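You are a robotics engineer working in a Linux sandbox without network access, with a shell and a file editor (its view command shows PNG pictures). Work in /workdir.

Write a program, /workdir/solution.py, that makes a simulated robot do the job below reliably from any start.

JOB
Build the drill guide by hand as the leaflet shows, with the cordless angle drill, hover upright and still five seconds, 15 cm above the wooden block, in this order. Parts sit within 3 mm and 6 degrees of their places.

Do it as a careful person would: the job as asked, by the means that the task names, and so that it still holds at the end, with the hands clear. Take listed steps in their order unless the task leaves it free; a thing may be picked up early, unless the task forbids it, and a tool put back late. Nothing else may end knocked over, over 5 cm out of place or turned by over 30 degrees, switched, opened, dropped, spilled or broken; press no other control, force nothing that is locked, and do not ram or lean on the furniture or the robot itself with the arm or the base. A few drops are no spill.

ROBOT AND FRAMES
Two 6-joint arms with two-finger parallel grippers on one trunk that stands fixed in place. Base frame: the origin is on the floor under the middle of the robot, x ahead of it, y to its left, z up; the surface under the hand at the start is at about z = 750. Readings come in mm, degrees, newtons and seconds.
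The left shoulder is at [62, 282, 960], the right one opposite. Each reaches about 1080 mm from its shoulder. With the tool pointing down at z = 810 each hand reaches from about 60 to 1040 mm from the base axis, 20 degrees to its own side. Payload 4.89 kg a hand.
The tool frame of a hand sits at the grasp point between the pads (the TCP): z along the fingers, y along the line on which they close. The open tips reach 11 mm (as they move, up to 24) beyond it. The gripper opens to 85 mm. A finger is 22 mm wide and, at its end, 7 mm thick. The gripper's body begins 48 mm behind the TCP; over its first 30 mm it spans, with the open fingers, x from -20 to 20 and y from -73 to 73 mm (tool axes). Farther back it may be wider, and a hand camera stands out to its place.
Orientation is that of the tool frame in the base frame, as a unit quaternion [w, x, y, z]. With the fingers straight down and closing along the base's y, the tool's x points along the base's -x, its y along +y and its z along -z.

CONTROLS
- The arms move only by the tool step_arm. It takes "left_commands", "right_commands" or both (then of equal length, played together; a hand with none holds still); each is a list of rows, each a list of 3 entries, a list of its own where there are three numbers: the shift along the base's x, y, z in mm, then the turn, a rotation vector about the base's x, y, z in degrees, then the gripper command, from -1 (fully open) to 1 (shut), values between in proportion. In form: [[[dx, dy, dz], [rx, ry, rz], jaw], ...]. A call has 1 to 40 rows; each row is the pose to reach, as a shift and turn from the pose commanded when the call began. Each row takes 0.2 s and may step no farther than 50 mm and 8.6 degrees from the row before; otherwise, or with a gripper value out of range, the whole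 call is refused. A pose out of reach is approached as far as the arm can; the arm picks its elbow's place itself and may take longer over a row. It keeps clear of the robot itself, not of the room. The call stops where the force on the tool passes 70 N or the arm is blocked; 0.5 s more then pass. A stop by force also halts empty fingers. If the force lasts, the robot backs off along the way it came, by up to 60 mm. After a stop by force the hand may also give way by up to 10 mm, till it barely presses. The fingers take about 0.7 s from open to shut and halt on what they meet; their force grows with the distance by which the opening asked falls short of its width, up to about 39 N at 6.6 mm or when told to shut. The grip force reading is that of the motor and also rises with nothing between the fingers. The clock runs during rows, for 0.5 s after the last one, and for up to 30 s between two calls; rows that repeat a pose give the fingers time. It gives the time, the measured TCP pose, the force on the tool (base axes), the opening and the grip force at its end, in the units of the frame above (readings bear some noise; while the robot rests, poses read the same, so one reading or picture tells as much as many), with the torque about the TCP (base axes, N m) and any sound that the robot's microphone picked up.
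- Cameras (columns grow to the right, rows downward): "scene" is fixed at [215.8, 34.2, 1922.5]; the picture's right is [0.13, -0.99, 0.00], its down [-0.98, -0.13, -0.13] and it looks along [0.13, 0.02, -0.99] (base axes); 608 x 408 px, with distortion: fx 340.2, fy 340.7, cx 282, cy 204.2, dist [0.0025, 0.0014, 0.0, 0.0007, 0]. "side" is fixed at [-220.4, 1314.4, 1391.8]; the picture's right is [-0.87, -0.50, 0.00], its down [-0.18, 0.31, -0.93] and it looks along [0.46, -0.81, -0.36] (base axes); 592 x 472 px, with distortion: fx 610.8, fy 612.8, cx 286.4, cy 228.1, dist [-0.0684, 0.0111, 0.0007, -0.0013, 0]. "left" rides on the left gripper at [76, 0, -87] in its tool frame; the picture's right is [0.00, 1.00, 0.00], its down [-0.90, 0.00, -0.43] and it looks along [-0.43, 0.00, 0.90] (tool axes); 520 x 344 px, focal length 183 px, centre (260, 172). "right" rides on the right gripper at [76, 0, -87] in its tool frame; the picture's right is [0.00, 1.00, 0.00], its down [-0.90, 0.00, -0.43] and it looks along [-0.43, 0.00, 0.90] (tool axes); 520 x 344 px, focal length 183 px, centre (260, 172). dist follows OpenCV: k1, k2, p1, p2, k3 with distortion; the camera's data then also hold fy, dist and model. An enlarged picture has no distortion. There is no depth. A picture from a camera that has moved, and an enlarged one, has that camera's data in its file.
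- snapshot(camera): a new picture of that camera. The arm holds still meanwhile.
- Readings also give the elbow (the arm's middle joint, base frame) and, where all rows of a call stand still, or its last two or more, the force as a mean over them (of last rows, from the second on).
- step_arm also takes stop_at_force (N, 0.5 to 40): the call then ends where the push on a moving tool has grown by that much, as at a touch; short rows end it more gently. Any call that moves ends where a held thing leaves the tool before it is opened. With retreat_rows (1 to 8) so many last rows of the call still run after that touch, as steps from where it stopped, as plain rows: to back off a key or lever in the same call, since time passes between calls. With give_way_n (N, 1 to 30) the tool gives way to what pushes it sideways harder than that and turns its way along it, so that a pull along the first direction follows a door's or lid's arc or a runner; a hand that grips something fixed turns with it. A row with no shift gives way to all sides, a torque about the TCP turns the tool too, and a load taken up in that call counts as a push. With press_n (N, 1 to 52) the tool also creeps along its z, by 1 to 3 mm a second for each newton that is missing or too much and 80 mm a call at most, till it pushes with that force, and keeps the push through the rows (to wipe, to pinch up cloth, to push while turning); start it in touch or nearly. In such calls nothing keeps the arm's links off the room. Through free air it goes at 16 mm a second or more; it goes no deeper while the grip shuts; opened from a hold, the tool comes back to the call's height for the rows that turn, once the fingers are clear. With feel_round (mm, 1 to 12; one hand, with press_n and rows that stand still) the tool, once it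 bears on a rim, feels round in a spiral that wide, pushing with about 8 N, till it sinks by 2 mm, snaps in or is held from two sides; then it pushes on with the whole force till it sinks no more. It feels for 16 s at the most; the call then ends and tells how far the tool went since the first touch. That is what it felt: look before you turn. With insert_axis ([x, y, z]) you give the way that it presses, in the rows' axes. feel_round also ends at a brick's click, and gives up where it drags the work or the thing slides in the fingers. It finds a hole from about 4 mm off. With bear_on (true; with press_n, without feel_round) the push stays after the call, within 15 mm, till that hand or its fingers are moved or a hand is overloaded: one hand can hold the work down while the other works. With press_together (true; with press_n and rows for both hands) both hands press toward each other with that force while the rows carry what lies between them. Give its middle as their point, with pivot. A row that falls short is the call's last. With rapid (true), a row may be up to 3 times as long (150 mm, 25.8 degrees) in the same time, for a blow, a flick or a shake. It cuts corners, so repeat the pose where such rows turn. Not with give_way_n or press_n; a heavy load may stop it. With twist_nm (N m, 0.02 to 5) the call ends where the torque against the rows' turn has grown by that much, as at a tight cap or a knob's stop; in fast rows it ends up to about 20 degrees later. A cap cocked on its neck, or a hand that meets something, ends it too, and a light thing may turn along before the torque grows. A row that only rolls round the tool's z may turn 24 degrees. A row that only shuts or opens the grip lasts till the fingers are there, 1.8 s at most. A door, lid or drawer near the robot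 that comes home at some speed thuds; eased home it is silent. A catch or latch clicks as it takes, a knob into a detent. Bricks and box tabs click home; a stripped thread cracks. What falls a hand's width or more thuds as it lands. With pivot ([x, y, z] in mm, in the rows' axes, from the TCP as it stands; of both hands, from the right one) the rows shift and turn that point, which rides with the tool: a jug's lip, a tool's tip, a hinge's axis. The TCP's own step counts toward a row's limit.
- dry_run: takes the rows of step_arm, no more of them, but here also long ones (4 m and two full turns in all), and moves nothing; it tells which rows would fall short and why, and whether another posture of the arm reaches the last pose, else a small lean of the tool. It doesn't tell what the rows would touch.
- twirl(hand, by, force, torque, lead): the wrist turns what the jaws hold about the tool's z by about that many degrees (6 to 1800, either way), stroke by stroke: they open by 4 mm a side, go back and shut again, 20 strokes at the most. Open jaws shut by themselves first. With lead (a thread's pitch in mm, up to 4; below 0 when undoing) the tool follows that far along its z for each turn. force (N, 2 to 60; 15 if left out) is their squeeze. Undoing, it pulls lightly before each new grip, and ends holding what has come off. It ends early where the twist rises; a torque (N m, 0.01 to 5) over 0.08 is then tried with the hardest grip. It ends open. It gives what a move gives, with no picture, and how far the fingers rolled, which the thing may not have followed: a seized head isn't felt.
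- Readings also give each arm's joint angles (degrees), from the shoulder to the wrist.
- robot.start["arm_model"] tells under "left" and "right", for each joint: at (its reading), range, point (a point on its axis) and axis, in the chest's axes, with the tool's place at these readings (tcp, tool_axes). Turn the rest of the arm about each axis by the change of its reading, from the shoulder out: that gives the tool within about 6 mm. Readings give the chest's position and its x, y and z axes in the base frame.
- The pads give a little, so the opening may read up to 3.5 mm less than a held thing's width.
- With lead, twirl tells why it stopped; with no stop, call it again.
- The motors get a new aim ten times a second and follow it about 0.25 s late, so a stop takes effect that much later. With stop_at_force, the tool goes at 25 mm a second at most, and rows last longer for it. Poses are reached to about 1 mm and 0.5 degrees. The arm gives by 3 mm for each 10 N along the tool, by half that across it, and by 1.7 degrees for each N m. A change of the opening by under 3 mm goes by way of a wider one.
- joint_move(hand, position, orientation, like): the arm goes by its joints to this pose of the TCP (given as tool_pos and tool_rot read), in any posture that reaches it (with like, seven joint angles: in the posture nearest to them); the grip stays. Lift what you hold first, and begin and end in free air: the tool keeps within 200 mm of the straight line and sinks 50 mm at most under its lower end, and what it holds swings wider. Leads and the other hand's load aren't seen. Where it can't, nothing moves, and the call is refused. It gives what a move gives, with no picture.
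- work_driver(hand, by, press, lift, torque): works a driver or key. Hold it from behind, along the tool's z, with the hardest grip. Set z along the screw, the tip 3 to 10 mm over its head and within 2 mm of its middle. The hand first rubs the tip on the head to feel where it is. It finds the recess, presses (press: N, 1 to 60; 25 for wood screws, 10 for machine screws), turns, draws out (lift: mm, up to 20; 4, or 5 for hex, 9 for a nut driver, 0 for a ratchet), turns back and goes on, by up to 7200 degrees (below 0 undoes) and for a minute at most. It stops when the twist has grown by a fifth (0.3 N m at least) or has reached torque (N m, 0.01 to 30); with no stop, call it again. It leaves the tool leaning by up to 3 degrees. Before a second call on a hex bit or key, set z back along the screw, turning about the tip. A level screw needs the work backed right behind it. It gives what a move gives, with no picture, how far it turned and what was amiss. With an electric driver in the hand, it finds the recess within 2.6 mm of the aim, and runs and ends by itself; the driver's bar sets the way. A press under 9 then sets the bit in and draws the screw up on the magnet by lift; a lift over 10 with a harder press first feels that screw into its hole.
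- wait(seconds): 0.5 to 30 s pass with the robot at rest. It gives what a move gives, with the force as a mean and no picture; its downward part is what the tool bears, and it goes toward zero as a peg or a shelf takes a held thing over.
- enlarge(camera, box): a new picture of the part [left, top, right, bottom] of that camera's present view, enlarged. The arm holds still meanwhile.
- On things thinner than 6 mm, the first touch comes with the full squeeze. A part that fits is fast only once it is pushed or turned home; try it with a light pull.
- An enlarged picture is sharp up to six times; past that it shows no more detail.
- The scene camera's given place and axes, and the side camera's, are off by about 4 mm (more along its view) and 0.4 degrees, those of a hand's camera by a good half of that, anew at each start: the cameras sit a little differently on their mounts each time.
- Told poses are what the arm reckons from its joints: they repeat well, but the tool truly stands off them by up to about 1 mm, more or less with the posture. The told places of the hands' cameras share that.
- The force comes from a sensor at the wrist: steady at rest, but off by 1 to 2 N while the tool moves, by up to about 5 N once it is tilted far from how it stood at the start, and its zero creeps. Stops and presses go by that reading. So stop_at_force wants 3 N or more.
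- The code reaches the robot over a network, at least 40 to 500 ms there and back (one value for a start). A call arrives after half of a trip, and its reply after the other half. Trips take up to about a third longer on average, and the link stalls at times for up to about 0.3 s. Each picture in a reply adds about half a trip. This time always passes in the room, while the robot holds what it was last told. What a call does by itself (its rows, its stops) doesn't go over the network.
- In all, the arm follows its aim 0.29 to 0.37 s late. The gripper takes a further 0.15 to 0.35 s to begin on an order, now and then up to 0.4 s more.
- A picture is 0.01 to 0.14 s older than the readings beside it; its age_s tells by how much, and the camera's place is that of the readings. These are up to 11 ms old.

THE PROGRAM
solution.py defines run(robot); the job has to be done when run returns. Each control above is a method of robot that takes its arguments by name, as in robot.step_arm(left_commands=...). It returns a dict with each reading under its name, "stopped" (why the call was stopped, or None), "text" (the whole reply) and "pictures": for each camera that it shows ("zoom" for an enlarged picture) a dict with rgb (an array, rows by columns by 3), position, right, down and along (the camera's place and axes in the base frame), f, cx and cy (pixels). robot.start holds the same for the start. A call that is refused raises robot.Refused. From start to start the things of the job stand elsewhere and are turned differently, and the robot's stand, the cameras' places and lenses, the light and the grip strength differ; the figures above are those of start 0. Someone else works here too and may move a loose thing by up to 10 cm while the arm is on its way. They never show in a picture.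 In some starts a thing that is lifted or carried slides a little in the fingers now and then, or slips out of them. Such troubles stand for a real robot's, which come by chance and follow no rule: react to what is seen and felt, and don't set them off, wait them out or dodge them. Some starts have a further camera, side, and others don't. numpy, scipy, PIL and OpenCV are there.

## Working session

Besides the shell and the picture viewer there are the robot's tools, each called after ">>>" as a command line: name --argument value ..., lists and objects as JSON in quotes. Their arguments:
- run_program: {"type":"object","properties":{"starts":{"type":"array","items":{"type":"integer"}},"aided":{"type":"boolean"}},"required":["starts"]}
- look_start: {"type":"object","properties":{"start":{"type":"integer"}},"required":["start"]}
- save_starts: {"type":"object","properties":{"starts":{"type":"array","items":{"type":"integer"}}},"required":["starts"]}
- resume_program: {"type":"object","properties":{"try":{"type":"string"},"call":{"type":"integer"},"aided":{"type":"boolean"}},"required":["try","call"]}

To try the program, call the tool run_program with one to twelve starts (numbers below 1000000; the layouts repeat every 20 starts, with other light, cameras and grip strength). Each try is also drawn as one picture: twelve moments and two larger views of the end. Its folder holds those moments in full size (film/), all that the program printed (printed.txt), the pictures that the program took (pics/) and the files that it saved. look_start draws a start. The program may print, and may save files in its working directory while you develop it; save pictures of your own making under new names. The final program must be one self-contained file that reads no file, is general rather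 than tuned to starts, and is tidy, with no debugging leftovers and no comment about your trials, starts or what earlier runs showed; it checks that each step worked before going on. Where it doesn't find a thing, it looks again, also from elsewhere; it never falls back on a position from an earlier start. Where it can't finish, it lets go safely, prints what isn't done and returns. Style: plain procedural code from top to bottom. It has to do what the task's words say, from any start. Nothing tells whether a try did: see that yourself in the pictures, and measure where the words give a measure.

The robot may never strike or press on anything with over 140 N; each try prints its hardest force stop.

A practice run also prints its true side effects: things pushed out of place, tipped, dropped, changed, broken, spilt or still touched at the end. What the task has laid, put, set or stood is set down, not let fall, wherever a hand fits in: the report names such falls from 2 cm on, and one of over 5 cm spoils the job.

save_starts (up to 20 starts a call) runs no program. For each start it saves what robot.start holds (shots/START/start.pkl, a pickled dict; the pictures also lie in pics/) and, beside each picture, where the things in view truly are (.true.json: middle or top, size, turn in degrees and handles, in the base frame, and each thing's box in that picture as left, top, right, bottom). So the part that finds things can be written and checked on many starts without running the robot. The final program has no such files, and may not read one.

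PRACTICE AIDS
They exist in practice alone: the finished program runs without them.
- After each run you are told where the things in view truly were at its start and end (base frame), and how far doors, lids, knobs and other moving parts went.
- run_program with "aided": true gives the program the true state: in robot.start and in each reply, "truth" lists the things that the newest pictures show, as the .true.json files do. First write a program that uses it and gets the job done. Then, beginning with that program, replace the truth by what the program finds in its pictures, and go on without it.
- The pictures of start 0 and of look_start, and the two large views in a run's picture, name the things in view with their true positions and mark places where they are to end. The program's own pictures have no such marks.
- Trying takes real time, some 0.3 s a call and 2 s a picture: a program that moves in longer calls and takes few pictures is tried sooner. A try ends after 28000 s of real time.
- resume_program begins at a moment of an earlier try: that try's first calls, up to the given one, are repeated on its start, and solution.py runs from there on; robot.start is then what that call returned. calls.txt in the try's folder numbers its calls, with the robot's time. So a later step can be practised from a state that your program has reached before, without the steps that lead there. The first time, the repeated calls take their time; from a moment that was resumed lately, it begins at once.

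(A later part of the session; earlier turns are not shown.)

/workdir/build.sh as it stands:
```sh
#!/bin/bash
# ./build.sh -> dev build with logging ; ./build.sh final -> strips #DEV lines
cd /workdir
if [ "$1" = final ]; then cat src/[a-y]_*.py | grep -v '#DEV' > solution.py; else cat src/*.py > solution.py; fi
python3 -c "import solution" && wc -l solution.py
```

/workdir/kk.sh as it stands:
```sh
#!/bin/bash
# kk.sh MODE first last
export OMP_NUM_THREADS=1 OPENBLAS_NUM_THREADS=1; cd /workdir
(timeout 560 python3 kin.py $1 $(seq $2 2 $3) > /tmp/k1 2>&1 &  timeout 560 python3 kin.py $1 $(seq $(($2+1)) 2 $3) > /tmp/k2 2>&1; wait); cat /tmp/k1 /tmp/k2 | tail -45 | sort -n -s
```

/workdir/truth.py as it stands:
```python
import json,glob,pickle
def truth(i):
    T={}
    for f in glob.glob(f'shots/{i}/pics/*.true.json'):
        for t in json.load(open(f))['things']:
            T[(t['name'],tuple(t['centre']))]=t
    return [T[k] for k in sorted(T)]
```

```bash
cd /workdir && cat src/h_grip.py src/i_measure.py
```

```text
# ---------------------------------------------------------------- choosing a grip

def grip_pose(tip_place, axes, width):
    return pose_of(np.asarray(tip_place) - fingertip(width) * axes[:, 2], axes)


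def turned_part_grips(shape, lying, aboves, pasts):
    """Grips on the thick part: tool pose in the part's frame, width held, gap a side before closing, cost.

    The pads come down to a height above the shoulder, and reach a distance past the axis.
    """
    grips, width, along = [], shape["width"], np.linspace(shape["seat"], shape["head"], 25)
    spins = [flat_pose(0, 0, 0, spin) for spin in range(0, 360, 180 if lying else 15)]
    pitches = range(0, 91, 15) if lying else (0, 15, 30, 45, 65)
    for sense, pitch, above, past in itertools.product((-1, 1), pitches, aboves, pasts):
        sine, cosine = np.sin(np.radians(pitch)), np.cos(np.radians(pitch))
        tip = (sense * (11 * cosine - past), 0, shape["seat"] + above + 11 * sine)
        tool = grip_pose(tip, turn((0, 180 + sense * pitch, 0)), width)
        on_pad = carry(np.linalg.inv(tool), along[:, None] * UP)
        held = np.ptp(along) * np.mean((np.abs(on_pad[:, 0]) < 11) & (on_pad[:, 2] < fingertip(width)))
        cost = pitch / 30 + 0.3 * max(10 - held, 0) + 0.8 * (above < 0) + 0.15 * (max(pasts) - past)
        if held > 4:
            grips += [(spin @ tool, width, gap, cost + extra) for spin in spins for gap, extra in ((8, 0), (4, 1))]
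    return grips


def bar_grips():
    grips = []
    for along, spin, pitch, roll, depth in itertools.product((0, -19, 19, -38, 38), (0, 180), (0, -20, 20),
                                                             (0, -8, 8), (12, 9.5, 7, 5)):
        axes = turn((roll, 0, 0)) @ turn((0, 0, spin)) @ turn((0, 180 + pitch, 0))
        tool = grip_pose((along, 0, 7 - depth), axes, 36)
        cost = abs(along) / 25 + abs(pitch) / 15 + abs(roll) / 6 + (12 - depth) ** 2 / 14
        grips += [(tool, 36.0, gap, cost + extra) for gap, extra in ((7, 0), (3, 1))]
    return grips


def end_to_end_grips(shape):
    """Grips on a lying part that close along its axis."""
    grips = []
    for spin, pitch, past in itertools.product((-90, 90), range(-45, 46, 15), (2, 3.5, 5, 6.5, 8)):
        leaning = turn((0, 90 - shape["lies at"], 0)) @ turn((0, 0, pitch))
        tip = shape["length"] / 2 * UP + leaning @ (past, pitch / 9, 0)
        tool = grip_pose(tip, leaning @ turn((0, 90, 0)) @ turn((0, 0, spin)), shape["length"])
        grips.append((tool, shape["length"], 5, 4 + abs(pitch) / 30 + (8 - past) / 3))
    return grips


def drill_grips():
    """Grips round the handle, well below the trigger: from behind or from either side."""
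    grips = []
    for (spin, width), dip, flip in itertools.product(((0, 37.0), (90, 50.0), (-90, 50.0)), (0, 10, 20, 30), (0, 180)):
        axes = turn((0, 0, spin)) @ turn((0, 90 + dip, 0)) @ turn((0, 0, flip))
        tool = grip_pose(HANDLE[:3, 3] + 123 * UP + 19 * axes[:, 2], axes, width)
        grips.append((tool, width, 16, 0.5 * (spin != 0) + dip / 60))
    return grips


def grips_for(thing, goal):
    """A part that is to stand must be gripped from its head's side; one that is to lie may be gripped any way."""
    if thing["kind"] in ("drill", "bar"):
        return drill_grips() if thing["kind"] == "drill" else bar_grips()
    shape, lying = SHAPES[thing["kind"]], is_lying(thing["pose"])
    reaches = ((2.5, -3), (6, 7.5, 9)) if lying else ((1,), (9, 5.5)) if is_lying(goal) else ((2.5,), (11, 8, 5.5))
    grips = turned_part_grips(shape, lying, *reaches)
    if is_lying(goal):
        over = pose_of((shape["seat"] + shape["head"]) * UP, turn((180, 0, 0)))
        grips += [(over @ tool, *rest) for tool, *rest in grips] + (end_to_end_grips(shape) if lying else [])
    return grips


def spins_of(kind):
    """The turns about its own axis that leave a thing as good as the same."""
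    return [flat_pose(0, 0, 0, spin) for spin in range(0, 360, {"drill": 360, "bar": 180}.get(kind, 15))]


def cost_of_arriving(job, hand, thing, tools, width):
    """The cost of letting go at each of these tool poses, come to from above and left along the fingers."""
    solids, cost = others(job, thing), np.zeros(len(tools))
    for share, back, up, gap in ((1, 0, 0, RELEASE_GAP), (0.3, STAND_OFF, 0, RELEASE_GAP), (0.3, 0, 50, 0)):
        free = np.isfinite(cost)
        poses = pose_of(up * UP) @ tools[free] @ pose_of(-back * UP)
        cost[free] += share * crowding(job, hand, poses, solids, width + 2 * gap)
    return cost


def short_of_seat(thing, grip):
    """How far above its seat a part must be let go, if the pads reach below its shoulder."""
    shape = SHAPES[thing["kind"]]
    if "seat" not in shape:
        return 0.0
    pads = carry(np.linalg.inv(grip), corners(hand_solids(shape["width"])[0]))
    return max(shape["seat"] + 1.2 - pads[:, 2].min(), 0.0)


def cost_of_taking(job, hand, thing, tools, width, gap):
    """The cost of coming to each of these tool poses along the fingers, closing them there, and lifting."""
    rest = others(job, thing)
    in_the_way = others(job) if thing["kind"] == "drill" else rest
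    cost = np.zeros(len(tools))
    for share, back, up, is_open in ((1, 0, 0, True), (0.2, STAND_OFF / 3, 0, True), (0.3, STAND_OFF, 0, True),
                                     (0.2, 0, 0, False), (0.3, 0, 40, False)):
        free = np.isfinite(cost)
        poses = pose_of(up * UP) @ tools[free] @ pose_of(-back * UP)
        cost[free] += share * crowding(job, hand, poses, in_the_way if is_open else rest, width + 2 * gap * is_open)
    return cost


def choose_grip(job, hand, thing, goals):
    """The best plan by which this hand can take the thing and bring it to one of the goals.

    A goal has a pose, a cost and, if it is a seat in the guide, a slot.
    """
    tools, widths, gaps, cost = (np.array(column) for column in zip(*grips_for(thing, goals[0]["pose"])))
    for width, gap in set(zip(widths, gaps)):
        group = (widths == width) & (gaps == gap)
        cost[group] += cost_of_taking(job, hand, thing, thing["pose"] @ tools[group], width, gap)
        if thing["kind"] == "drill" and job["drill's place"] is not None:
            cost[group] += cost_of_arriving(job, hand, thing, job["drill's place"] @ tools[group], width + gap)
    ends = np.array([goal["pose"] @ spin for goal in goals for spin in spins_of(thing["kind"])])
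    best, good_enough, tried = {"cost": np.inf}, np.inf, set()
    for i in np.argsort(cost):
        if cost[i] >= good_enough:
            break
        apart_from_spin = tuple(np.round([*tools[i, 2], np.hypot(*tools[i, :2, 3])], 2))
        if apart_from_spin in tried:
            continue
        tried.add(apart_from_spin)
        short = short_of_seat(thing, np.linalg.inv(tools[i])) if "slot" in goals[0] else 0.0
        arrival = cost_of_arriving(job, hand, thing, pose_of(short * UP) @ ends @ tools[i], widths[i])
        rest = arrival.reshape(len(goals), -1).min(1) + [goal["cost"] for goal in goals]
        if cost[i] + rest.min() < best["cost"]:
            best = {"thing": thing, "hand": hand, "goal": goals[rest.argmin()], "tool": tools[i], "width": widths[i],
                    "gap": gaps[i], "cost": cost[i] + rest.min()}
            good_enough = cost[i] + 0.3 * arrival.min()
    return best


def places_on_sheet(job):
    places = GROUND[::8, ::8].reshape(-1, 3) + job["sheet"] * UP
    return places[inside_sheet(job, places) > 90]


def stopovers(job, kind):
    """Goals on the open sheet for a part that can't be fitted in one grip: standing, or lying with room at its head."""
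    if "profile" not in SHAPES[kind]:
        return []
    solids, places, standing, lying = others(job) + job["fence"], places_on_sheet(job), [], []
    room = np.minimum(distance_to(solids, places), distance_to(solids, places + 240 * UP) / 2)
    for _ in range(3):
        upright, _, *level = stances(SHAPES[kind], places[room.argmax()])
        standing, lying = standing + [upright], lying + level[::4]
        room = np.minimum(room, np.linalg.norm(places - places[room.argmax()], axis=1) / 2)
    lying.sort(key=lambda pose: 60 * pose[:2, 2] @ unit(pose[:2, 3])
               - min(distance_to(solids, carry(pose, 200 * UP) + 200 * UP), 150))
    return [[{"pose": pose, "cost": cost} for pose in poses]
            for poses, cost in ((standing, 5.0), (lying[:6], 12.0), (lying[6:], 25.0))]


def places_aside(job, drill):
    """Goals at which the drill can stand for a while, far from the loose parts and the guide."""
    busy = np.array([thing["pose"][:3, 3] for thing in job["things"] if thing["kind"] not in ("drill", "board")])
    solids, foot, goals = others(job, drill) + job["fence"], skin([BATTERY], 15), []
    for place, yaw in itertools.product(places_on_sheet(job), (0, -35, 35)):
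        pose = flat_pose(*place, yaw_of(drill["pose"]) + yaw)
        if gap_between(pose, drill["pose"])[0] > 150 and distance_to(solids, carry(pose, foot)).min() > 15:
            goals.append({"pose": pose, "cost": 2000 / np.linalg.norm(busy - place, axis=1).min() + abs(yaw) / 100})
    require(goals, "there is no room to set the drill aside")
    return sorted(goals, key=lambda goal: goal["cost"])[:300]


def choose_plan(job, things, goal_lists):
    """Which of these things to take, how, and where to. With no way to do it, only a thing and a hand near it."""
    best, lowest = {"thing": things[0], "hand": "left" if things[0]["pose"][1, 3] > 0 else "right"}, np.inf
    for goals, thing, hand in itertools.product(goal_lists, things, (job["hand"], other_hand(job["hand"]))):
        extra = ((hand != job["hand"]) + 0.7 * (thing.get("measured by") != hand)
                 + 0.8 * job["failed"].count((thing["kind"], hand)))
        if extra + goals[0]["cost"] < lowest:
            plan = choose_grip(dict(job, alone=True), hand, thing, goals)
            say(job, "   option", thing["kind"], thing["pose"][:3, 3], hand, extra, round(plan["cost"], 2))  #DEV
            if plan["cost"] + extra < lowest:
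                best, lowest = plan, plan["cost"] + extra
    return best


def obstacle_to(job, things, goal_lists):
    """The loose part or the drill that must go before one of these things can be gripped, or None."""
    near = [(gap_between(thing["pose"], things[0]["pose"])[0], thing) for thing in job["things"]
            if ("profile" in SHAPES[thing["kind"]] or thing["kind"] == "drill" and job["drill's place"] is None)]
    near = [thing for distance, thing in sorted(near, key=lambda pair: pair[0])
            if distance < 300 and "slot" not in thing and not among(thing, things)]
    if len(job["failed"]) > 3 and among(the(job, "drill"), near):
        return the(job, "drill")
    for count in range(len(near) + 1):
        rest = [thing for thing in job["things"] if not among(thing, near[:count])]
        if "tool" in choose_plan(dict(job, things=rest), things, goal_lists):
            return near[count - 1] if count else None
    return None


def choose_shove(job, hand, thing):
    """Where shut fingertips begin and end a short push that moves a thing toward open room."""
    body, rest = skin(solids_of(thing), 6), others(job, thing)
    middle = np.r_[body[:, :2].mean(0), body[:, 2].min() + 4]
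    headings = yaw_of(the(job, "block")["pose"]) + np.arange(0, 360, 15)
    strokes, cost = [], []
    for way in (turn((0, 0, heading))[:, 0] for heading in headings):
        rear = middle + ((body - middle) @ way).min() * way
        if distance_to(rest, body + 20 * way + 3 * UP).min() < -2:
            continue
        room = min(distance_to(rest, middle + 45 * way + 20 * UP), 60)
        for spin, pitch, aside in itertools.product(headings[::2], (0, -25, 25), (0, -12, 12)):
            tip = rear + aside * np.cross(UP, way) + abs(pitch) / 5 * UP
            tool = grip_pose(tip, turn((0, 0, spin)) @ turn((0, 180 + pitch, 0)), 0)
            strokes.append([shifted(tool, ahead * way) for ahead in (-19, -4, 11)])
            cost.append(abs(pitch) / 25 + abs(aside) / 12 + 2 * abs(tool[:3, 0] @ way) - room / 10)
    require(strokes, "the %s is hemmed in" % thing["kind"])
    strokes = np.array(strokes)
    for poses, solids in ((strokes[:, 0] @ pose_of(-STAND_OFF * UP), others(job)), (strokes[:, 0], others(job)),
                          (strokes[:, 1], rest), (strokes[:, 2], rest)):
        cost = cost + 0.3 * crowding(job, hand, poses, solids, 0)
    require(np.isfinite(cost.min()), "no hand can get at the " + thing["kind"])
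    return strokes[cost.argmin(), ::2]


# ---------------------------------------------------------------- measuring from close by

def hole_pixels(view, block):
    """The middles of the block's two holes in a view, or None where they aren't both clear."""
    single, pixels = dict(BLOCK_HOLES, holes=[(0, 0, 0, 6)]), []
    for *centre, _ in BLOCK_HOLES["holes"]:
        guess = slide_to_edges(single, block @ pose_of(centre), [view], 12)[0]
        pose, score = fit(single, guess, [view], (3, 3, 0.01, 0.01, 0.01, 0.01), 1.5, slack=0.001)
        if score < 0.6:
            return None
        pixels.append(project(view, pose[:3, 3]))
    return np.array(pixels)


def calibrate(job, hand):
    """Find how the hand's camera truly sits, by viewing the block's holes from many sides."""
    block, holes = the(job, "block"), np.array(BLOCK_HOLES["holes"])[:, :3]
    area = carry(block["pose"], corners([box((-100, 100), (-22, 22), (0, 1))]))
    poses, _, cost = view_poses(job, hand, area, others(job, block), (210, 280, 380))
    roll = solve_arm(job["arm"][hand], poses)[0][:, 5]
    cost[np.abs(roll) > 125] = np.inf
    chosen, turns = [int(np.argmin(cost + np.abs(roll) / 100))], Rotation.from_matrix(poses[:, :3, :3])
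    while len(chosen) < 7:
        novelty = np.min([np.degrees((turns * turns[i].inv()).magnitude()) / 2 + angle_to(poses[:, :3, 2], poses[i, :3, 2])
                          for i in chosen], axis=0)
        chosen.append(int(np.argmin(cost - novelty / 25)))
    sightings = []
    for i in sorted(chosen, key=lambda i: roll[i]):
        if travel(job, hand, poses[i]):
            view = look(job, hand, area)
            sightings.append((view, hole_pixels(view, block["pose"])))
    sightings = [(view, pixels) for view, pixels in sightings if pixels is not None]
    require(len(sightings) >= 5, "the block's holes aren't where they were seen")

    def misses(x):
        fix, points = pose_of(x[:3], turn(x[3:6])), carry(flat_pose(*x[6:]), holes)
        each = [(project(dict(view, pose=view["told"] @ fix), points) - pixels) / view["f"] * 250 for view, pixels in sightings]
        return np.r_[np.ravel(each), 0.1 * x[:3] / 3, 0.1 * x[3:6] / 0.3]

    result = least_squares(misses, np.r_[np.zeros(6), block["pose"][:3, 3], yaw_of(block["pose"])])
    say(job, "cal", hand, len(sightings), result.x, np.abs(result.fun).max().round(2), result.fun.std().round(2))  #DEV
    require(np.abs(result.fun).max() < 0.9, "the views of the block's holes disagree")
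    job["fix"][hand] = pose_of(result.x[:3], turn(result.x[3:6]))
    job["levels"][hand] = result.x[8] - BLOCK_HEIGHT
    set_level(job, job["levels"][hand])
    block["pose"] = flat_pose(*result.x[6:])


def set_level(job, level):
    """Take the work top to be at this height, with all that stands on it."""
    for thing in job["things"]:
        thing["pose"] = shifted(thing["pose"], (level - job["sheet"]) * UP)
    job["sheet"] = level


def use_hand(job, hand):
    require(park(job, other_hand(hand)), "the other hand can't get out of the way")
    job["hand"] = hand
    set_level(job, job["levels"].get(hand, job["sheet"]))


def close_views(job, hand, points, area, screens, count, distances, slant):
    """Pictures of an area from different sides, about slant degrees off the vertical, with these points in sight."""
    poses, directions, cost = view_poses(job, hand, points, screens, distances)
    cost += (np.abs(angle_to(directions, UP) - slant) / 15) ** 2
    views = []
    for _ in range(count):
        i = go_to_best(job, hand, poses, cost + joint_travel(job, hand, poses) / 90)
        require(i is not None, "there is no clear way to look from close by")
        views.append(look(job, hand, area))
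        cost += 4 * np.clip(1 - angle_to(directions, directions[i]) / 45, 0, 1)
    return views


def measure_loose(job, hand, thing):
    """Pin down a loose thing's pose from two close views, and that of the board or the drill right beside it."""
    kind, shape, screens = thing["kind"], SHAPES[thing["kind"]], others(job, thing)
    area = points = corners(solids_of(thing), 6)
    points[:, 2] = np.maximum(points[:, 2], thing["pose"][2, 3] + 1)
    if kind == "bar":
        guesses, distances = [thing["pose"] @ pose_of((slide, 0, 0)) for slide in (-PITCH, 0, PITCH)], (220, 280, 380)
    elif kind == "drill":
        guesses, distances = [thing["pose"] @ flat_pose(0, 0, 0, yaw) for yaw in range(-12, 13, 2)], (380, 450, 520)
    else:
        place = resting_places(job, carry(thing["pose"], [(shape["seat"] + shape["head"]) / 2 * UP]))[0]
        guesses, distances = stances(shape, place), (170, 230, 320, 430)
        area, points = around(place), skin(solids_of(thing), 20)
    job["tag"] = "loose " + kind  #DEV
    views = close_views(job, hand, points, area, screens, 2, distances, 30)
    pose, score = best_fit(kind, guesses, views, screens, 8, 0.4)
    say(job, "loose", kind, brief(pose), round(score, 2), "was", brief(thing["pose"]))  #DEV
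    require(score > least_score(kind), "the %s isn't where it was seen" % kind)
    thing.update({"pose": pose, "measured by": hand})
    for neighbour in (the(job, "board"), the(job, "drill")):
        if neighbour is not thing and distance_to(solids_of(neighbour), corners(solids_of(thing))).min() < 35:
            pose, score = refine(neighbour["kind"], neighbour["pose"], views, others(job, neighbour), 1.5)
            if score > 0.4:
                neighbour["pose"] = pose


def still_there(job, hand, thing):
    """Whether a thing just ahead of the fingers is where it is taken to be."""
    shape, area, screens = SHAPES[thing["kind"]], corners(solids_of(thing), 6), others(job, thing)
    job["tag"] = "pre " + thing["kind"]  #DEV
    if thing["kind"] == "drill":
        views = [look(job, side, corners(solids_of(thing), 70)) for side in HANDS]
        near, far = (slide_to_edges(shape, thing["pose"], views, reach, screens, 3)[1] for reach in (6, 102))
        say(job, "pre drill", round(near, 2), round(far, 2))  #DEV
        return near > 0.85 * far
    score = fit(shape, thing["pose"], [look(job, hand, area)], (0.5, 0.5, 0.5, 0.3, 0.3, 0.3), 2, None, screens, 0.2)[1]
    say(job, "pre", round(score, 2))  #DEV
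    return score > 0.7 * least_score(thing["kind"])


def fitted_parts(job, kind=None):
    return [thing for thing in job["things"] if "slot" in thing and kind in (None, thing["kind"])]


def move_block(job, pose):
    """The block lies level at this pose, with what has been built on it."""
    block, pose = the(job, "block"), flat_pose(*pose[:3, 3], yaw_of(pose))
    for thing in fitted_parts(job):
        thing["pose"] = pose @ np.linalg.inv(block["pose"]) @ thing["pose"]
    block["pose"] = pose


def seat_pose(job, kind, slot):
    """Where a part belongs. The slot counts hole pitches from the middle of the guide."""
    block = the(job, "block")["pose"]
    if kind == "post":
        return block @ pose_of((slot * PITCH, 0, -SHAPES["post"]["seat"]))
    if kind == "bar":
        a, b = (post["pose"][:2, 3] for post in sorted(fitted_parts(job, "post"), key=lambda post: post["slot"]))
        return flat_pose(*(a + b) / 2, block[2, 3] + 27, np.degrees(np.arctan2(*(b - a)[::-1])))
    bar = fitted_parts(job, "bar")[0]["pose"]
    along = np.sign(bar[:3, 0] @ block[:3, 0]) * slot * PITCH
    return flat_pose(*carry(bar, (along, 0, 7))[:2], block[2, 3] + 34 - SHAPES[kind]["seat"], yaw_of(block))


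def fit_on_block(job, thing, view):
    """Fit the block's open holes, or a part that sits on it, holding it level at its height."""
    shape, held = BLOCK_HOLES if thing["kind"] == "block" else SHAPES[thing["kind"]], job["held"]
    screens = others(job, thing) + placed(SHAPES[held["kind"]]["solids"], view["tool"] @ held["grip"])
    guess = slide_to_edges(shape, thing["pose"], [view], 9, screens)[0]
    pose, score = fit(shape, guess, [view], (2, 2, 0.15, 0.15, 0.15, 1), 2, screens=screens, slack=0.1)
    say(job, "seat", thing["kind"], (pose - thing["pose"])[:3, 3], round(score, 2))  #DEV
    require(score > 0.7 * least_score(thing["kind"]), "the %s isn't where it was" % thing["kind"])
    return pose


def measure_seat(job, hand, kind):
    """Look again at what the part in the hand goes into or onto."""
    block = the(job, "block")
    bearers = [block] if kind == "post" else fitted_parts(job, "post" if kind == "bar" else "bar")
    heights, slant = {"post": ((1, 2), 15), "bar": ((22, 47), 25)}.get(kind, ((35, 36), 15))
    points = carry(block["pose"], skin([box((-102, 102), (-22, 22), heights)], 25))
    job["tag"] = "seat " + kind  #DEV
    view = close_views(job, hand, points, points, others(job, *fitted_parts(job)), 1, (200, 250, 330, 420), slant)[0]
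    poses = [fit_on_block(job, thing, view) for thing in bearers]
    move_block(job, poses[0] @ np.linalg.inv(bearers[0]["pose"]) @ block["pose"])
    for thing, pose in zip(bearers, poses):
        thing["pose"] = flat_pose(*pose[:3, 3], yaw_of(pose))


def part_in_hand(thing, view):
    """The pose of a held part: as it was, unless its outline fits clearly better after a slide or a swing."""
    shape, tool = SHAPES[thing["kind"]], view["tool"]
    pads = tool @ pose_of((fingertip(thing["width"]) - 8) * UP)
    kept, kept_score = fit(shape, tool @ thing["grip"], [view], (0.5, 0.7, 0.4, 0.7, 1.5, 0.7), 2, pads, slack=0.01)
    swung = [slide_to_edges(shape, nudged(kept, pads, (0, 0, 0, 0, swing, 0)), [view], 10, plane=tool[:3, ::2].T)
             for swing in range(-24, 25, 4)]
    start = max(swung, key=lambda result: result[1])[0]
    free, free_score = max((fit(shape, guess, [view], (4, 0.7, 4, 0.7, 8, 0.7), 3, pads, slack=0.01)
                            for guess in (kept, start)), key=lambda result: result[1])
    thing["note"] = "%.2f %.2f %s" % (kept_score, free_score, "FREE" * bool(free_score > kept_score + 0.1))  #DEV
    return free if free_score > kept_score + 0.1 else kept


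def drill_in_hand(drill, view):
    """The pose of the held drill, by matching its surface with how it looked when it had just been gripped."""
    first, grip = drill["gripped"] = drill["gripped"] or (view, drill["grip"])
    solids = placed(SHAPES["drill"]["solids"], grip)
    points = skin(solids, 4)
    screens = solids + placed(first["screens"], np.linalg.inv(first["tool"]))
    points = points[~hidden(screens, points, CAMERA_MOUNT[:3, 3])]
    before = np.nan_to_num(seen_at(first, agreement(first, 2), carry(first["tool"], points)))
    pivot = pose_of(np.average(points, axis=0, weights=(before ** 2).sum(1)))
    best = np.zeros(3)
    for step, reach in ((2, 10), (0.5, 5)):
        grid = best + step * np.array(list(itertools.product(range(-reach, reach + 1), repeat=3)))
        slips = np.array([nudged(np.eye(4), pivot, (x, 0, z, 0, swing, 0)) for x, z, swing in grid])
        now = seen_at(view, agreement(view, 2), carry(view["tool"] @ slips, points))
        merit = np.nansum(before * now, axis=(1, 2)) / (before ** 2).sum() - np.abs(grid) @ (0.002, 0.002, 0.015)
        best = grid[merit.argmax()]
    drill["note"] = "%.2f %s" % (merit.max(), best)  #DEV
    return view["tool"] @ slips[merit.argmax()] @ grip


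def measure_held(job, hand):
    """See how the thing sits between the pads now."""
    check_hold(job)
    thing = job["held"]
    job["tag"] = "held " + thing["kind"]  #DEV
    view = look(job, hand, corners(placed(SHAPES[thing["kind"]]["solids"], tool_pose(job, hand) @ thing["grip"]), 8))
    pose = drill_in_hand(thing, view) if thing["kind"] == "drill" else part_in_hand(thing, view)
    say(job, "held", delta(view["tool"], pose, thing["grip"]), thing["note"])  #DEV
    thing["grip"] = np.linalg.inv(view["tool"]) @ pose


def sits_in_place(job, thing, views):
    pose, score = fit(SHAPES[thing["kind"]], thing["pose"], views, (1.5, 1.5, 1, 1, 1, 0.5), 2.5, screens=others(job, thing))
    distance, angle = gap_between(pose, thing["pose"])
    say(job, "sits", thing["kind"], pose[:3, 3] - thing["pose"][:3, 3], round(angle, 1), round(score, 2))  #DEV
    return score > 0.6 * least_score(thing["kind"]) and distance < 3 and angle < 6


def inspect_guide(job):
    """Look the guide over from two sides. A part that doesn't show in its place is to be looked for elsewhere."""
    points = np.concatenate([skin(solids_of(thing), 20) for thing in fitted_parts(job)])
    points = points[points[:, 2] > the(job, "block")["pose"][2, 3] + 1]
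    job["tag"] = "inspect"  #DEV
    views = close_views(job, job["hand"], points, points.mean(0) + 1.2 * (points - points.mean(0)),
                        others(job, *fitted_parts(job)), 2, (220, 280, 360), 40)
    in_sight = [thing for thing in fitted_parts(job) if thing["kind"] != "post" or not fitted_parts(job, "bar")]
    amiss = []
    for thing in in_sight:
        doubted = not sits_in_place(job, thing, views)
        amiss += [thing["kind"]] * (doubted and not thing.get("doubted"))
        thing["doubted"] = doubted
    require(not amiss, "not seen in its place: " + ", ".join(amiss))
```

```bash
cd /workdir && cat src/j_job.py src/z_dev.py; ./build.sh
```

```text
# ---------------------------------------------------------------- the steps of the job

def back_off(job, hand):
    move_straight(job, hand, job["aim"][hand] @ pose_of(-STAND_OFF * UP), 14)


def take(job, plan):
    """Grip a measured thing and lift it clear."""
    thing, hand = plan["thing"], plan["hand"]
    require("tool" in plan, "no hand can get at the " + thing["kind"])
    tool, wide = thing["pose"] @ plan["tool"], plan["width"] + 2 * plan["gap"]
    say(job, "take", thing["kind"], hand, "z", tool[:3, 2], "in part", plan["tool"][:3, 2], "w", plan["width"], "gap", plan["gap"], "cost", round(plan["cost"], 2), "to", plan["goal"].get("slot", brief(plan["goal"]["pose"])))  #DEV
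    set_fingers(job, hand, wide)
    require(travel(job, hand, tool @ pose_of(-STAND_OFF * UP)), "there is no clear way to the " + thing["kind"])
    require(still_there(job, hand, thing), "the %s has been moved" % thing["kind"])
    if move_straight(job, hand, tool, 8, stop_at_force=6):
        back_off(job, hand)
        raise RuntimeError("the fingers met something on the way to the " + thing["kind"])
    width = set_fingers(job, hand, *np.arange(wide - 4, plan["width"] - 9, -4), 0)
    say(job, "   width", width, job["now"][hand + "_gripper_force"], job["now"][hand + "_force"])  #DEV
    if abs(width + 1.5 - plan["width"]) > (7 if thing["kind"] == "drill" else 4):
        set_fingers(job, hand, max(wide, width + 2 * RELEASE_GAP))
        back_off(job, hand)
        raise RuntimeError("the fingers missed the " + thing["kind"])
    thing.update({"grip": np.linalg.inv(tool_pose(job, hand)) @ thing["pose"], "width": width, "gripped": None,
                  "measured by": None})
    job["held"] = thing
    measure_held(job, hand)
    move_straight(job, hand, shifted(job["aim"][hand], 45 * UP), 10)
    measure_held(job, hand)


def study(job, things, goal_lists):
    """Choose the one of these things that can best be brought to a goal, measure it, and return the plan."""
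    for _ in range(4):
        plan = choose_plan(job, things, goal_lists)
        thing, hand = plan["thing"], plan["hand"]
        things, job["at work"] = [thing], (thing["kind"], hand)
        use_hand(job, hand)
        if thing.get("measured by") == hand:
            break
        measure_loose(job, hand, thing)
    return plan


def let_go(job, hand):
    thing, job["held"] = job["held"], None
    thing["pose"] = tool_pose(job, hand) @ thing["grip"]
    gap = 16 if thing["kind"] == "drill" else RELEASE_GAP
    set_fingers(job, hand, thing["width"] - 2, thing["width"] + 4, thing["width"] + 1.5 + 2 * gap)
    back_off(job, hand)


def tool_for(job, hand, goal, near=None):
    """The tool pose that has the held thing at the goal, or at a turn of it that is as good."""
    thing = job["held"]
    tools = np.array([goal @ spin @ np.linalg.inv(thing["grip"]) for spin in spins_of(thing["kind"])])
    if near is not None:
        return min(tools, key=lambda tool: gap_between(tool, near)[1])
    for leeway in (0, 2, 5, 10):
        cost = cost_of_arriving(job, hand, thing, pose_of(leeway * UP) @ tools, thing["width"])
        if np.isfinite(cost.min()):
            return tools[np.argmin(cost + joint_travel(job, hand, tools) / 200)]
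    raise RuntimeError("the %s can't be brought to its place in this grip" % thing["kind"])


def lower_to_touch(job, hand, tool, force, beyond):
    """Go down to this pose and beyond, till the held thing bears on something. Returns how far above it that is."""
    before = job["now"][hand + "_force"][2]
    stopped = move_straight(job, hand, shifted(tool, -beyond * UP), 4, stop_at_force=force)
    say(job, "   down: miss", tool_pose(job, hand)[:3, 3] - tool[:3, 3], job["now"][hand + "_force"], "before", before)  #DEV
    check_hold(job)
    require(stopped or job["now"][hand + "_force"][2] - before > 2.5, "nothing was felt under the " + job["held"]["kind"])
    return tool_pose(job, hand)[2, 3] - tool[2, 3]


def set_down(job, hand, tool):
    """Set the held thing down where this tool pose has it, and let go once it bears there."""
    thing = job["held"]
    goal = tool @ thing["grip"]
    require(travel(job, hand, shifted(tool, 45 * UP)), "there is no clear way to set the %s down" % thing["kind"])
    measure_held(job, hand)
    tool = goal @ np.linalg.inv(thing["grip"])
    if not move_straight(job, hand, shifted(tool, 12 * UP), 6, stop_at_force=7):
        lower_to_touch(job, hand, tool, 12 if thing["kind"] == "drill" else 4, 12)
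    let_go(job, hand)


def push_home(job, hand, tool, depth):
    """Lower the held part into its seat, feeling for the hole if it meets the rim. Returns whether it went in."""
    thing = job["held"]
    end = shifted(tool, short_of_seat(thing, thing["grip"]) * UP)
    move_straight(job, hand, shifted(tool, (depth + 6) * UP), 8)
    if lower_to_touch(job, hand, end, 7, 4) > 3:
        play_poses(job, hand, [job["aim"][hand]] * 3, press_n=10, feel_round=4, insert_axis=[0, 0, -1])
        check_hold(job)
        say(job, "   felt round:", tool_pose(job, hand)[:3, 3] - end[:3, 3])  #DEV
    return tool_pose(job, hand)[2, 3] - end[2, 3] < (4 if thing["kind"] == "bar" else 9)


def insert(job, hand, thing, slot):
    kind, tool = thing["kind"], None
    depth = 24.0 if kind == "bar" else SHAPES[kind]["seat"]
    for _ in range(4):
        measure_seat(job, hand, kind)
        seat = seat_pose(job, kind, slot)
        tool = tool_for(job, hand, shifted(seat, short_of_seat(thing, thing["grip"]) * UP), tool)
        require(travel(job, hand, shifted(tool, (depth + 22) * UP)), "the %s didn't get to the guide" % kind)
        measure_held(job, hand)
        tool = tool_for(job, hand, seat, tool)
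        if push_home(job, hand, tool, depth):
            break
        move_straight(job, hand, shifted(job["aim"][hand], (tool[2, 3] + depth + 25 - job["aim"][hand][2, 3]) * UP), 6)
        measure_held(job, hand)
    else:
        raise RuntimeError("the %s doesn't go in" % kind)
    let_go(job, hand)
    thing.update(pose=seat, slot=slot)
    job.update(failed=[], hovered=False)
    job["tag"] = "after " + kind  #DEV
    if not sits_in_place(job, thing, [look(job, hand, corners(solids_of(thing), 8))]):
        inspect_guide(job)


def open_slots(job, kind):
    return [slot for slot in SLOTS[kind] if slot not in [thing["slot"] for thing in fitted_parts(job, kind)]]


def carry_out(job, plan):
    take(job, plan)
    hand, thing, goal = plan["hand"], plan["thing"], plan["goal"]
    if "slot" in goal:
        insert(job, hand, thing, goal["slot"])
    else:
        set_down(job, hand, tool_for(job, hand, goal["pose"]))
        thing["pose"] = goal["pose"]


def set_aside(job, thing):
    if thing["kind"] == "drill":
        plan = study(job, [thing], [places_aside(job, thing)])
        job["drill's place"] = thing["pose"]
    else:
        plan = study(job, [thing], stopovers(job, thing["kind"]))
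    carry_out(job, plan)


def shove(job, hand, thing):
    """Push a part that can't be gripped a little way with the fingertips, and see where that leaves it."""
    start, end = choose_shove(job, hand, thing)
    say(job, "shove", thing["kind"], brief(thing["pose"]), (end - start)[:3, 3], start[:3, 2])  #DEV
    set_fingers(job, hand, 0)
    require(travel(job, hand, start @ pose_of(-STAND_OFF * UP)), "there is no clear way to the " + thing["kind"])
    if not move_straight(job, hand, start, 8, stop_at_force=6):
        move_straight(job, hand, end, 4, stop_at_force=5)
        move_straight(job, hand, start, 8, stop_at_force=6)
    back_off(job, hand)
    set_fingers(job, hand, FULL_OPENING)
    survey(job)


def fit_part(job, kind):
    """Fit a loose part; those that lie go first. Where no grip allows that, move it, or what is in the way."""
    loose = [thing for thing in job["things"] if thing["kind"] == kind and "slot" not in thing]
    require(loose, "no loose %s was found" % kind)
    loose = [thing for thing in loose if lean_of(thing["pose"]) > 45] or loose
    seats = [{"pose": seat_pose(job, kind, slot), "cost": 0.0, "slot": slot} for slot in open_slots(job, kind)]
    goal_lists, measured = [seats, *stopovers(job, kind)], any(thing.get("measured by") for thing in loose)
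    obstacle = obstacle_to(job, loose, goal_lists)
    if obstacle is not None:
        set_aside(job, obstacle)
        return
    plan = study(job, loose, goal_lists)
    if "tool" in plan:
        carry_out(job, plan)
    elif measured:
        shove(job, plan["hand"], plan["thing"])


def put_back(job, hand):
    thing, pose = job["held"], job["held"]["pose"]
    set_down(job, hand, pose @ np.linalg.inv(thing["grip"]))
    thing["pose"] = pose


def hover_drill(job):
    """Hold the drill upright and still over the middle of the block, then put it back."""
    drill, middle = the(job, "drill"), carry(the(job, "block")["pose"], BLOCK_BODY[0][0][:3, 3])
    goals = [{"pose": flat_pose(*middle[:2], job["sheet"] + BLOCK_HEIGHT + HOVER_HEIGHT, yaw_of(drill["pose"]) + yaw),
              "cost": abs(yaw) / 100} for yaw in sorted(range(-90, 91, 15), key=abs)]
    plan = study(job, [drill], [goals])
    take(job, plan)
    hand, goal = plan["hand"], plan["goal"]["pose"]
    if job["drill's place"] is not None:
        drill["pose"] = job["drill's place"]
    for _ in range(4):
        require(travel(job, hand, goal @ np.linalg.inv(drill["grip"])), "the drill didn't get over the block")
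        show_truth(job, ("angle drill", "trigger", "switch", "battery", "block"))  #DEV
        note(job, job["robot"].wait(seconds=HOVER_TIME + 2))
        measure_held(job, hand)
        pose = tool_pose(job, hand) @ drill["grip"]
        say(job, "hover", brief(pose), job["now"][hand + "_force"], opening(job, hand))  #DEV
        job["tag"] = "hover"; look(job, other_hand(hand), np.r_[corners(placed(SHAPES["drill"]["solids"], pose), 10), corners(solids_of(the(job, "block")))])  #DEV
        job["hovered"] = gap_between(pose, goal)[0] < 6 and lean_of(pose) < 3
        if job["hovered"]:
            break
    put_back(job, hand)
    job["drill's place"] = None
    require(still_there(job, hand, drill), "the drill isn't seen where it was put back")
    require(job["hovered"], "the drill didn't stay still in the hand")


def return_drill(job):
    """Bring the drill back from where it was set aside."""
    carry_out(job, study(job, [the(job, "drill")], [[{"pose": job["drill's place"], "cost": 0.0}]]))
    job["drill's place"] = None


def carry_on(job):
    """Look at how things stand, and do what is left of the job."""
    if len(job["levels"]) < len(HANDS):
        find_large_things(job, overview(job))
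    for hand in HANDS:
        if hand not in job["levels"]:
            use_hand(job, hand)
            job["tag"] = "cal"  #DEV
            calibrate(job, hand)
    survey(job)
    show_truth(job, ("post", "guide bar", "bushing", "block", "angle drill"))  #DEV
    for kind in SLOTS:
        for _ in range(5 + 3 * len(SLOTS[kind])):
            if open_slots(job, kind):
                fit_part(job, kind)
        require(not open_slots(job, kind), "the %s can't be got into a grip that fits it" % kind)
    inspect_guide(job)
    if not job["hovered"] or job["drill's place"] is not None:
        hover_drill(job)


def free_hand(job):
    """Rise clear, and put back what is still between the fingers; with no way there, set it down straight below."""
    hand, thing = job["hand"], job["held"]
    if job["aim"][hand][2, 3] < job["sheet"] + 200:
        if thing is None or opening(job, hand) < 3:
            back_off(job, hand)
        else:
            move_straight(job, hand, shifted(job["aim"][hand], 50 * UP), 10, stop_at_force=25)
    if thing is not None and opening(job, hand) >= 3:
        thing["width"] = opening(job, hand)
        if not succeeds(job, put_back, hand) and opening(job, hand) >= 3:
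            height = job["aim"][hand][2, 3] - job["sheet"]
            move_straight(job, hand, shifted(job["aim"][hand], -height * UP), 5, stop_at_force=6)
            let_go(job, hand)
    job["held"] = None
    set_fingers(job, hand, FULL_OPENING)


def succeeds(job, step, *arguments):
    """Do a step, and say what went wrong if it fails."""
    try:
        step(job, *arguments)
    except (RuntimeError, job["robot"].Refused) as trouble:
        print("Trouble:", trouble)
        say(job, "TROUBLE", trouble)  #DEV
        return False
    return True


def run(robot):
    job = new_job(robot)
    try:  #DEV
        work(job)  #DEV
    finally:  #DEV
        save_log(job)  #DEV
def work(job):  #DEV
    for _ in range(ATTEMPTS):
        if succeeds(job, carry_on):
            break
        job["failed"].append(job["at work"])
        succeeds(job, free_hand)
    if job["drill's place"] is not None and not succeeds(job, return_drill):
        succeeds(job, free_hand)
    for hand in HANDS:
        succeeds(job, park, hand)
    left = ["fit the " + kind for kind in SLOTS for _ in open_slots(job, kind)]
    left += ["see the %s in its place" % thing["kind"] for thing in fitted_parts(job) if thing.get("doubted")]
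    left += [] if job["hovered"] else ["hover the drill"]
    left += [] if job["drill's place"] is None else ["put the drill back"]
    print("Not done: " + ", ".join(left) if left else "The guide is built, and the drill has hovered over the block.")


import pickle, copy, time  #DEV
np.set_printoptions(suppress=True, precision=2, linewidth=200)
def say(job, *a):
    job.setdefault("lines", job["now"].setdefault("lines", [])).append("%5.0f #%d " % (job["now"].get("time", 0), len(job["log"]) - 1) + " ".join(str(x) for x in a))
def brief(p):
    if p is None: return "None"
    return "(%.1f %.1f %.1f y%.1f l%.1f)" % (*p[:3, 3], yaw_of(p) if lean_of(p) < 60 else np.degrees(np.arctan2(p[1, 2], p[0, 2])), lean_of(p))
def delta(tool, pose, grip):
    g = np.linalg.inv(tool) @ pose
    return np.r_[g[:3, 3] - grip[:3, 3], turn_vector(g[:3, :3] @ grip[:3, :3].T)].round(1)
def plain(t):
    return t and {k: v for k, v in t.items() if k != "gripped"}
def log_view(job, view):
    job["log"].append(dict(view, tag=job.get("tag"), things=[plain(t) for t in job["things"]], held=plain(job["held"]), truth=job.get("truth"), sheet=job["sheet"], opening=opening(job, view["hand"])))
def show_truth(job, names):
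    if not job["robot"].start.get("truth"): return
    T = {}
    for cam in ("scene", "left", "right"):
        for t in job["robot"].snapshot(camera=cam).get("truth") or []:
            T[(t["name"], tuple(t["centre"]))] = t
    for t in T.values():
        if any(n in t["name"] for n in names) and "leaflet" not in t["name"]: say(job, "      true", t["name"], t["centre"], t.get("yaw"), t.get("tilt"), t.get("foot_top_z"), t.get("now", ""))
def save_log(job):
    open("log.txt", "w").write("\n".join(job["now"].get("lines", [])) + "\n")
    pickle.dump({k: job.get(k) for k in ("log", "lens", "arm", "levels", "plywood", "fence", "fix")}, open("log.pkl", "wb"))
def from_truth(T):
    out = []
    for t in T:
        n, c = t["name"], np.array(t["centre"], float)
        kind = {"guide post": "post", "black drill bushing": "black bushing", "gold drill bushing": "gold bushing", "guide bar": "bar", "wooden block": "block", "guide parts board": "board", "cordless angle drill": "drill"}.get(n)
        if kind is None: continue
        if kind == "block": p = flat_pose(c[0], c[1], 851, t["yaw"] - 90) @ pose_of((18.3, 11, 0))
        elif kind == "board": p = flat_pose(c[0], c[1], 762, t["yaw"])
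        elif kind == "drill": p = flat_pose(c[0], c[1], 762, t["yaw"]) @ pose_of((2.5, 0, 0))
        elif kind == "bar": p = flat_pose(*c, t["yaw"])
        else: p = pose_of(c) @ pose_of((0, 0, -SHAPES[kind]["length"] / 2))
        out.append({"kind": kind, "pose": p, "misses": [], "t": t})
    return out
1842 solution.py
```

```bash
cd /workdir && ./kk.sh plain 0 19
```

```text
    global CUR; CUR=thing; _ml(job,hand,thing)
                           ~~~^^^^^^^^^^^^^^^^
  File "/workdir/src/i_measure.py", line 96, in measure_loose
    pose, score = refine(neighbour["kind"], neighbour["pose"], views, others(job, neighbour), 1.5)
                  ~~~~~~^^^^^^^^^^^^^^^^^^^^^^^^^^^^^^^^^^^^^^^^^^^^^^^^^^^^^^^^^^^^^^^^^^^^^^^^^^
  File "/workdir/src/g_find.py", line 59, in refine
    return fit(shape, guess, views, (4, 4, 0.1, 0.01, 0.01, 3), 3 + slack, None, screens, slack)
  File "/workdir/src/e_fit.py", line 79, in fit
    samples = outline(shape, pose, view, screens)
  File "/workdir/src/d_shape.py", line 164, in outline
    eye = carry(np.linalg.inv(pose), view["pose"][:3, 3])
                                     ~~~~^^^^^^^^
KeyError: 'pose'
Traceback (most recent call last):
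  File "/workdir/kin.py", line 56, in <module>
    with contextlib.redirect_stdout(io.StringIO()): work(job)
                                                    ~~~~^^^^^
  File "/workdir/src/j_job.py", line 277, in work
    if succeeds(job, carry_on):
       ~~~~~~~~^^^^^^^^^^^^^^^
  File "/workdir/src/j_job.py", line 261, in succeeds
    step(job, *arguments)
    ~~~~^^^^^^^^^^^^^^^^^
  File "/workdir/src/j_job.py", line 233, in carry_on
    fit_part(job, kind)
    ~~~~~~~~^^^^^^^^^^^
  File "/workdir/src/j_job.py", line 173, in fit_part
    plan = study(job, loose, goal_lists)
  File "/workdir/src/j_job.py", line 42, in study
    measure_loose(job, hand, thing)
    ~~~~~~~~~~~~~^^^^^^^^^^^^^^^^^^
  File "/workdir/kin.py", line 26, in measure_loose
    global CUR; CUR=thing; _ml(job,hand,thing)
                           ~~~^^^^^^^^^^^^^^^^
  File "/workdir/src/i_measure.py", line 96, in measure_loose
    pose, score = refine(neighbour["kind"], neighbour["pose"], views, others(job, neighbour), 1.5)
                  ~~~~~~^^^^^^^^^^^^^^^^^^^^^^^^^^^^^^^^^^^^^^^^^^^^^^^^^^^^^^^^^^^^^^^^^^^^^^^^^^
  File "/workdir/src/g_find.py", line 59, in refine
    return fit(shape, guess, views, (4, 4, 0.1, 0.01, 0.01, 3), 3 + slack, None, screens, slack)
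  File "/workdir/src/e_fit.py", line 79, in fit
    samples = outline(shape, pose, view, screens)
  File "/workdir/src/d_shape.py", line 164, in outline
    eye = carry(np.linalg.inv(pose), view["pose"][:3, 3])
                                     ~~~~^^^^^^^^
KeyError: 'pose'
```

```bash
cd /workdir && cat kin.py
```

```text
# kinematic planning test without pictures: kin.py MODE layouts...
import sys,glob,pickle,time,json
for f in sorted(glob.glob('/workdir/src/*.py')): exec(compile(open(f).read(),f,'exec'))
from truth import truth
class Fake:
    class Refused(Exception): pass
    def wait(s,seconds): return {}
def put(job,hand,p):
    job['aim'][hand]=p; x,y,z,w=Rotation.from_matrix(p[:3,:3]).as_quat()
    job['now'][hand+'_tool_rot']=[w,x,y,z]; job['now'][hand+'_tool_pos']=p[:3,3]-np.mean(job['offsets'][hand],axis=0)
def play_poses(job,hand,poses,widths=None,**o):
    last=job['aim'][hand]
    for p in poses:
        d,a=gap_between(p,last); assert d<50 and a<8.6,(d,a); last=p
    job['now']['time']+=.2*len(poses)+1
    put(job,hand,poses[-1])
    if widths is not None: job['now'][hand+'_grip_width']=widths[-1] if widths[-1] else [w for w in widths if w][-1]+5
    return None
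def look(job,hand,points): return {'tool':tool_pose(job,hand)}
def measure_held(job,hand): pass
def still_there(*a): return True
def sits_in_place(*a): return True
def fit_on_block(job,thing,view): return thing['pose']
_ml=measure_loose
def measure_loose(job,hand,thing):
    global CUR; CUR=thing; _ml(job,hand,thing)
def best_fit(*a): return CUR['pose'],1
def lower_to_touch(job,hand,tool,f,b): put(job,hand,tool); return 0
def show_truth(*a): pass
def find_large_things(*a): pass
def survey(job): say(job,'views',len(overview(job)))
def calibrate(job,hand): job['levels'][hand]=762.
def setup(i,mode,seed):
    r=Fake(); r.start=pickle.load(open(f'/workdir/shots/{i}/start.pkl','rb')); job=new_job(r); T=truth(i); rng=np.random.default_rng(seed)
    job['things']=from_truth(T)
    sh=[t for t in T if 'plywood' in t['name'] or 'sheet' in t['name']]
    job['plywood']=flat_pose(*sh[0]['centre'][:2],762,sh[0]['yaw']) if sh else the(job,'drill')['pose']@np.linalg.inv(flat_pose(729.1,60.7,762,-65))@flat_pose(581,42,762,90); job['fence']=fence_round(job)
    if not any(t['kind']=='board' for t in job['things']): job['things'].append({'kind':'board','pose':the(job,'drill')['pose']@np.linalg.inv(flat_pose(729.1,60.7,762,-65))@flat_pose(385,-10,762,-90)})
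    for k in SLOTS:
        while sum(t['kind']==k for t in job['things'])<len(SLOTS[k]): job['things'].append({'kind':k,'pose':the(job,'drill')['pose']@np.linalg.inv(flat_pose(729.1,60.7,762,-65))@flat_pose(385,-10,762,-90),'t':{'tilt':0}}); job['things'][-1]['pose']=stopovers(job,k)[0][0]['pose']
    for t in job['things']:
        S=SHAPES[t['kind']]
        if 'profile' not in S: continue
        if t['t']['tilt']>45: t['pose']=stances(S,np.r_[t['t']['centre'][:2],762])[2+int(round((t['t']['yaw']-90)/10))%36]
        elif mode=='drop' and rng.random()<.5:
            for _ in range(99):
                place=np.r_[t['pose'][:2,3]+rng.uniform(-80,80,2),762]; p=stances(S,place)[rng.integers(2,38) if rng.random()<.85 or t['kind']=='post' else 1]
                if distance_to(others(job,t),carry(p,skin(S['solids'],5))).min()>0 and inside_sheet(job,place)>50: t['pose']=p; break
    job['fence']=fence_round(job)
    return job
if __name__=='__main__':
    mode=sys.argv[1]
    for a in sys.argv[2:]:
        s=int(a.rstrip('v')); job=setup(s%20,mode,s); t=time.time(); ATTEMPTS=2
        import io,contextlib
        with contextlib.redirect_stdout(io.StringIO()): work(job)
        L=job['now']['lines']
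        if a.endswith('v'): print('\n'.join(L))
        import re
        tk=[re.search(r'take (\w+).* (l|r)\w+ z.* w (\S+) gap (\S+) cost (\S+) to (.*)',l) for l in L if ' take ' in l]
        print(s,'cpu %.0f sim %.0f'%(time.time()-t,job['now']['time']),'OK' if job['hovered'] else 'FAIL',' '.join(m[1][:3]+m[2].upper()+'%.1f'%float(m[5])+('>lie' if re.search('l(80|90)',m[6]) else '>stand' if 'l0.0' in m[6] and m[1]!='drill' else '') for m in tk),[l[6:60] for l in L if 'TROUBLE' in l or ('views' in l and l[-1]!='4')],sum('NO ROUTE' in l for l in L),flush=True)
```

```bash
cd /workdir && sed -i "s/^def best_fit(\*a): return CUR\['pose'\],1/&\ndef refine(kind,guess,*a): return guess,1/" kin.py && ./kk.sh plain 0 19
```

```text
0 cpu 28 sim 337 OK posR4.9 posR1.7 barL0.3 blaL1.8 golL1.1 golL1.2 driL3.3 [] 0
1 cpu 25 sim 315 OK posL0.8 posL5.1 barL0.9 blaL0.9 golL1.0 golL2.7 driL3.2 [] 0
2 cpu 30 sim 342 OK posL1.9 posL6.6 barL1.5 blaL1.1 golL1.1 golL2.3 driL3.5 [] 0
3 cpu 22 sim 334 OK posL0.9 posL1.4 barL1.1 blaL1.8 golL2.6 golL2.8 driR2.6 [] 0
4 cpu 32 sim 382 OK posL0.9 posL1.3 barL0.9 blaR1.1 golR1.0 driR9.9 golL2.4 driL3.7 [] 0
5 cpu 30 sim 312 OK posL0.7 posL1.5 barL0.8 blaL1.8 golL1.1 golL2.4 driL2.6 [] 0
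6 cpu 34 sim 404 OK posR15.6>lie posR5.1 posL0.8 barL1.1 blaL0.9 golL2.9 golL4.0 driL3.6 [] 0
7 cpu 29 sim 329 OK posL0.8 posL1.1 barL1.0 blaL2.2 golL1.0 golL2.5 driL3.3 [] 0
8 cpu 27 sim 329 OK posL0.9 posL1.2 barR7.1 blaR1.3 golR1.4 golR2.4 driR2.7 [] 0
9 cpu 25 sim 330 OK posL0.9 posL1.2 barL0.3 blaL1.0 golL1.6 golL2.9 driL3.3 [] 0
10 cpu 30 sim 322 OK posL0.8 posL2.0 barL0.3 blaL1.6 golL1.0 golL2.4 driL3.3 [] 0
11 cpu 29 sim 355 OK posL0.9 posL1.7 barL0.6 blaL2.2 golL7.5 golL1.1 driR2.7 [] 0
12 cpu 31 sim 349 OK posL1.0 posL1.3 barL0.5 blaL1.0 golL2.4 golL3.0 driL3.3 [] 0
13 cpu 30 sim 335 OK posL0.8 posL1.1 barL0.4 blaL2.5 golL1.0 golL3.3 driR2.7 [] 0
14 cpu 24 sim 329 OK posL0.8 posL0.9 barL2.3 blaL1.0 golL1.0 golL1.1 driL3.6 [] 0
15 cpu 28 sim 339 OK posL0.8 posL0.9 barL1.5 blaL5.1 golL1.1 golL2.3 driR2.6 [] 0
16 cpu 28 sim 325 OK posL0.9 posL1.3 barL0.3 blaL1.0 golL1.0 golL2.5 driL3.6 [] 0
17 cpu 28 sim 334 OK posL0.8 posL1.6 barL0.9 blaL0.9 golL1.1 golL1.2 driL3.2 [] 0
18 cpu 23 sim 351 OK posL0.8 posL1.6 barL0.7 blaL0.9 golL2.6 golL3.9 driR2.6 [] 0
19 cpu 30 sim 339 OK posL0.8 posL0.9 barL0.3 blaR1.5 golR1.0 golR1.2 driR2.6 [] 0
```

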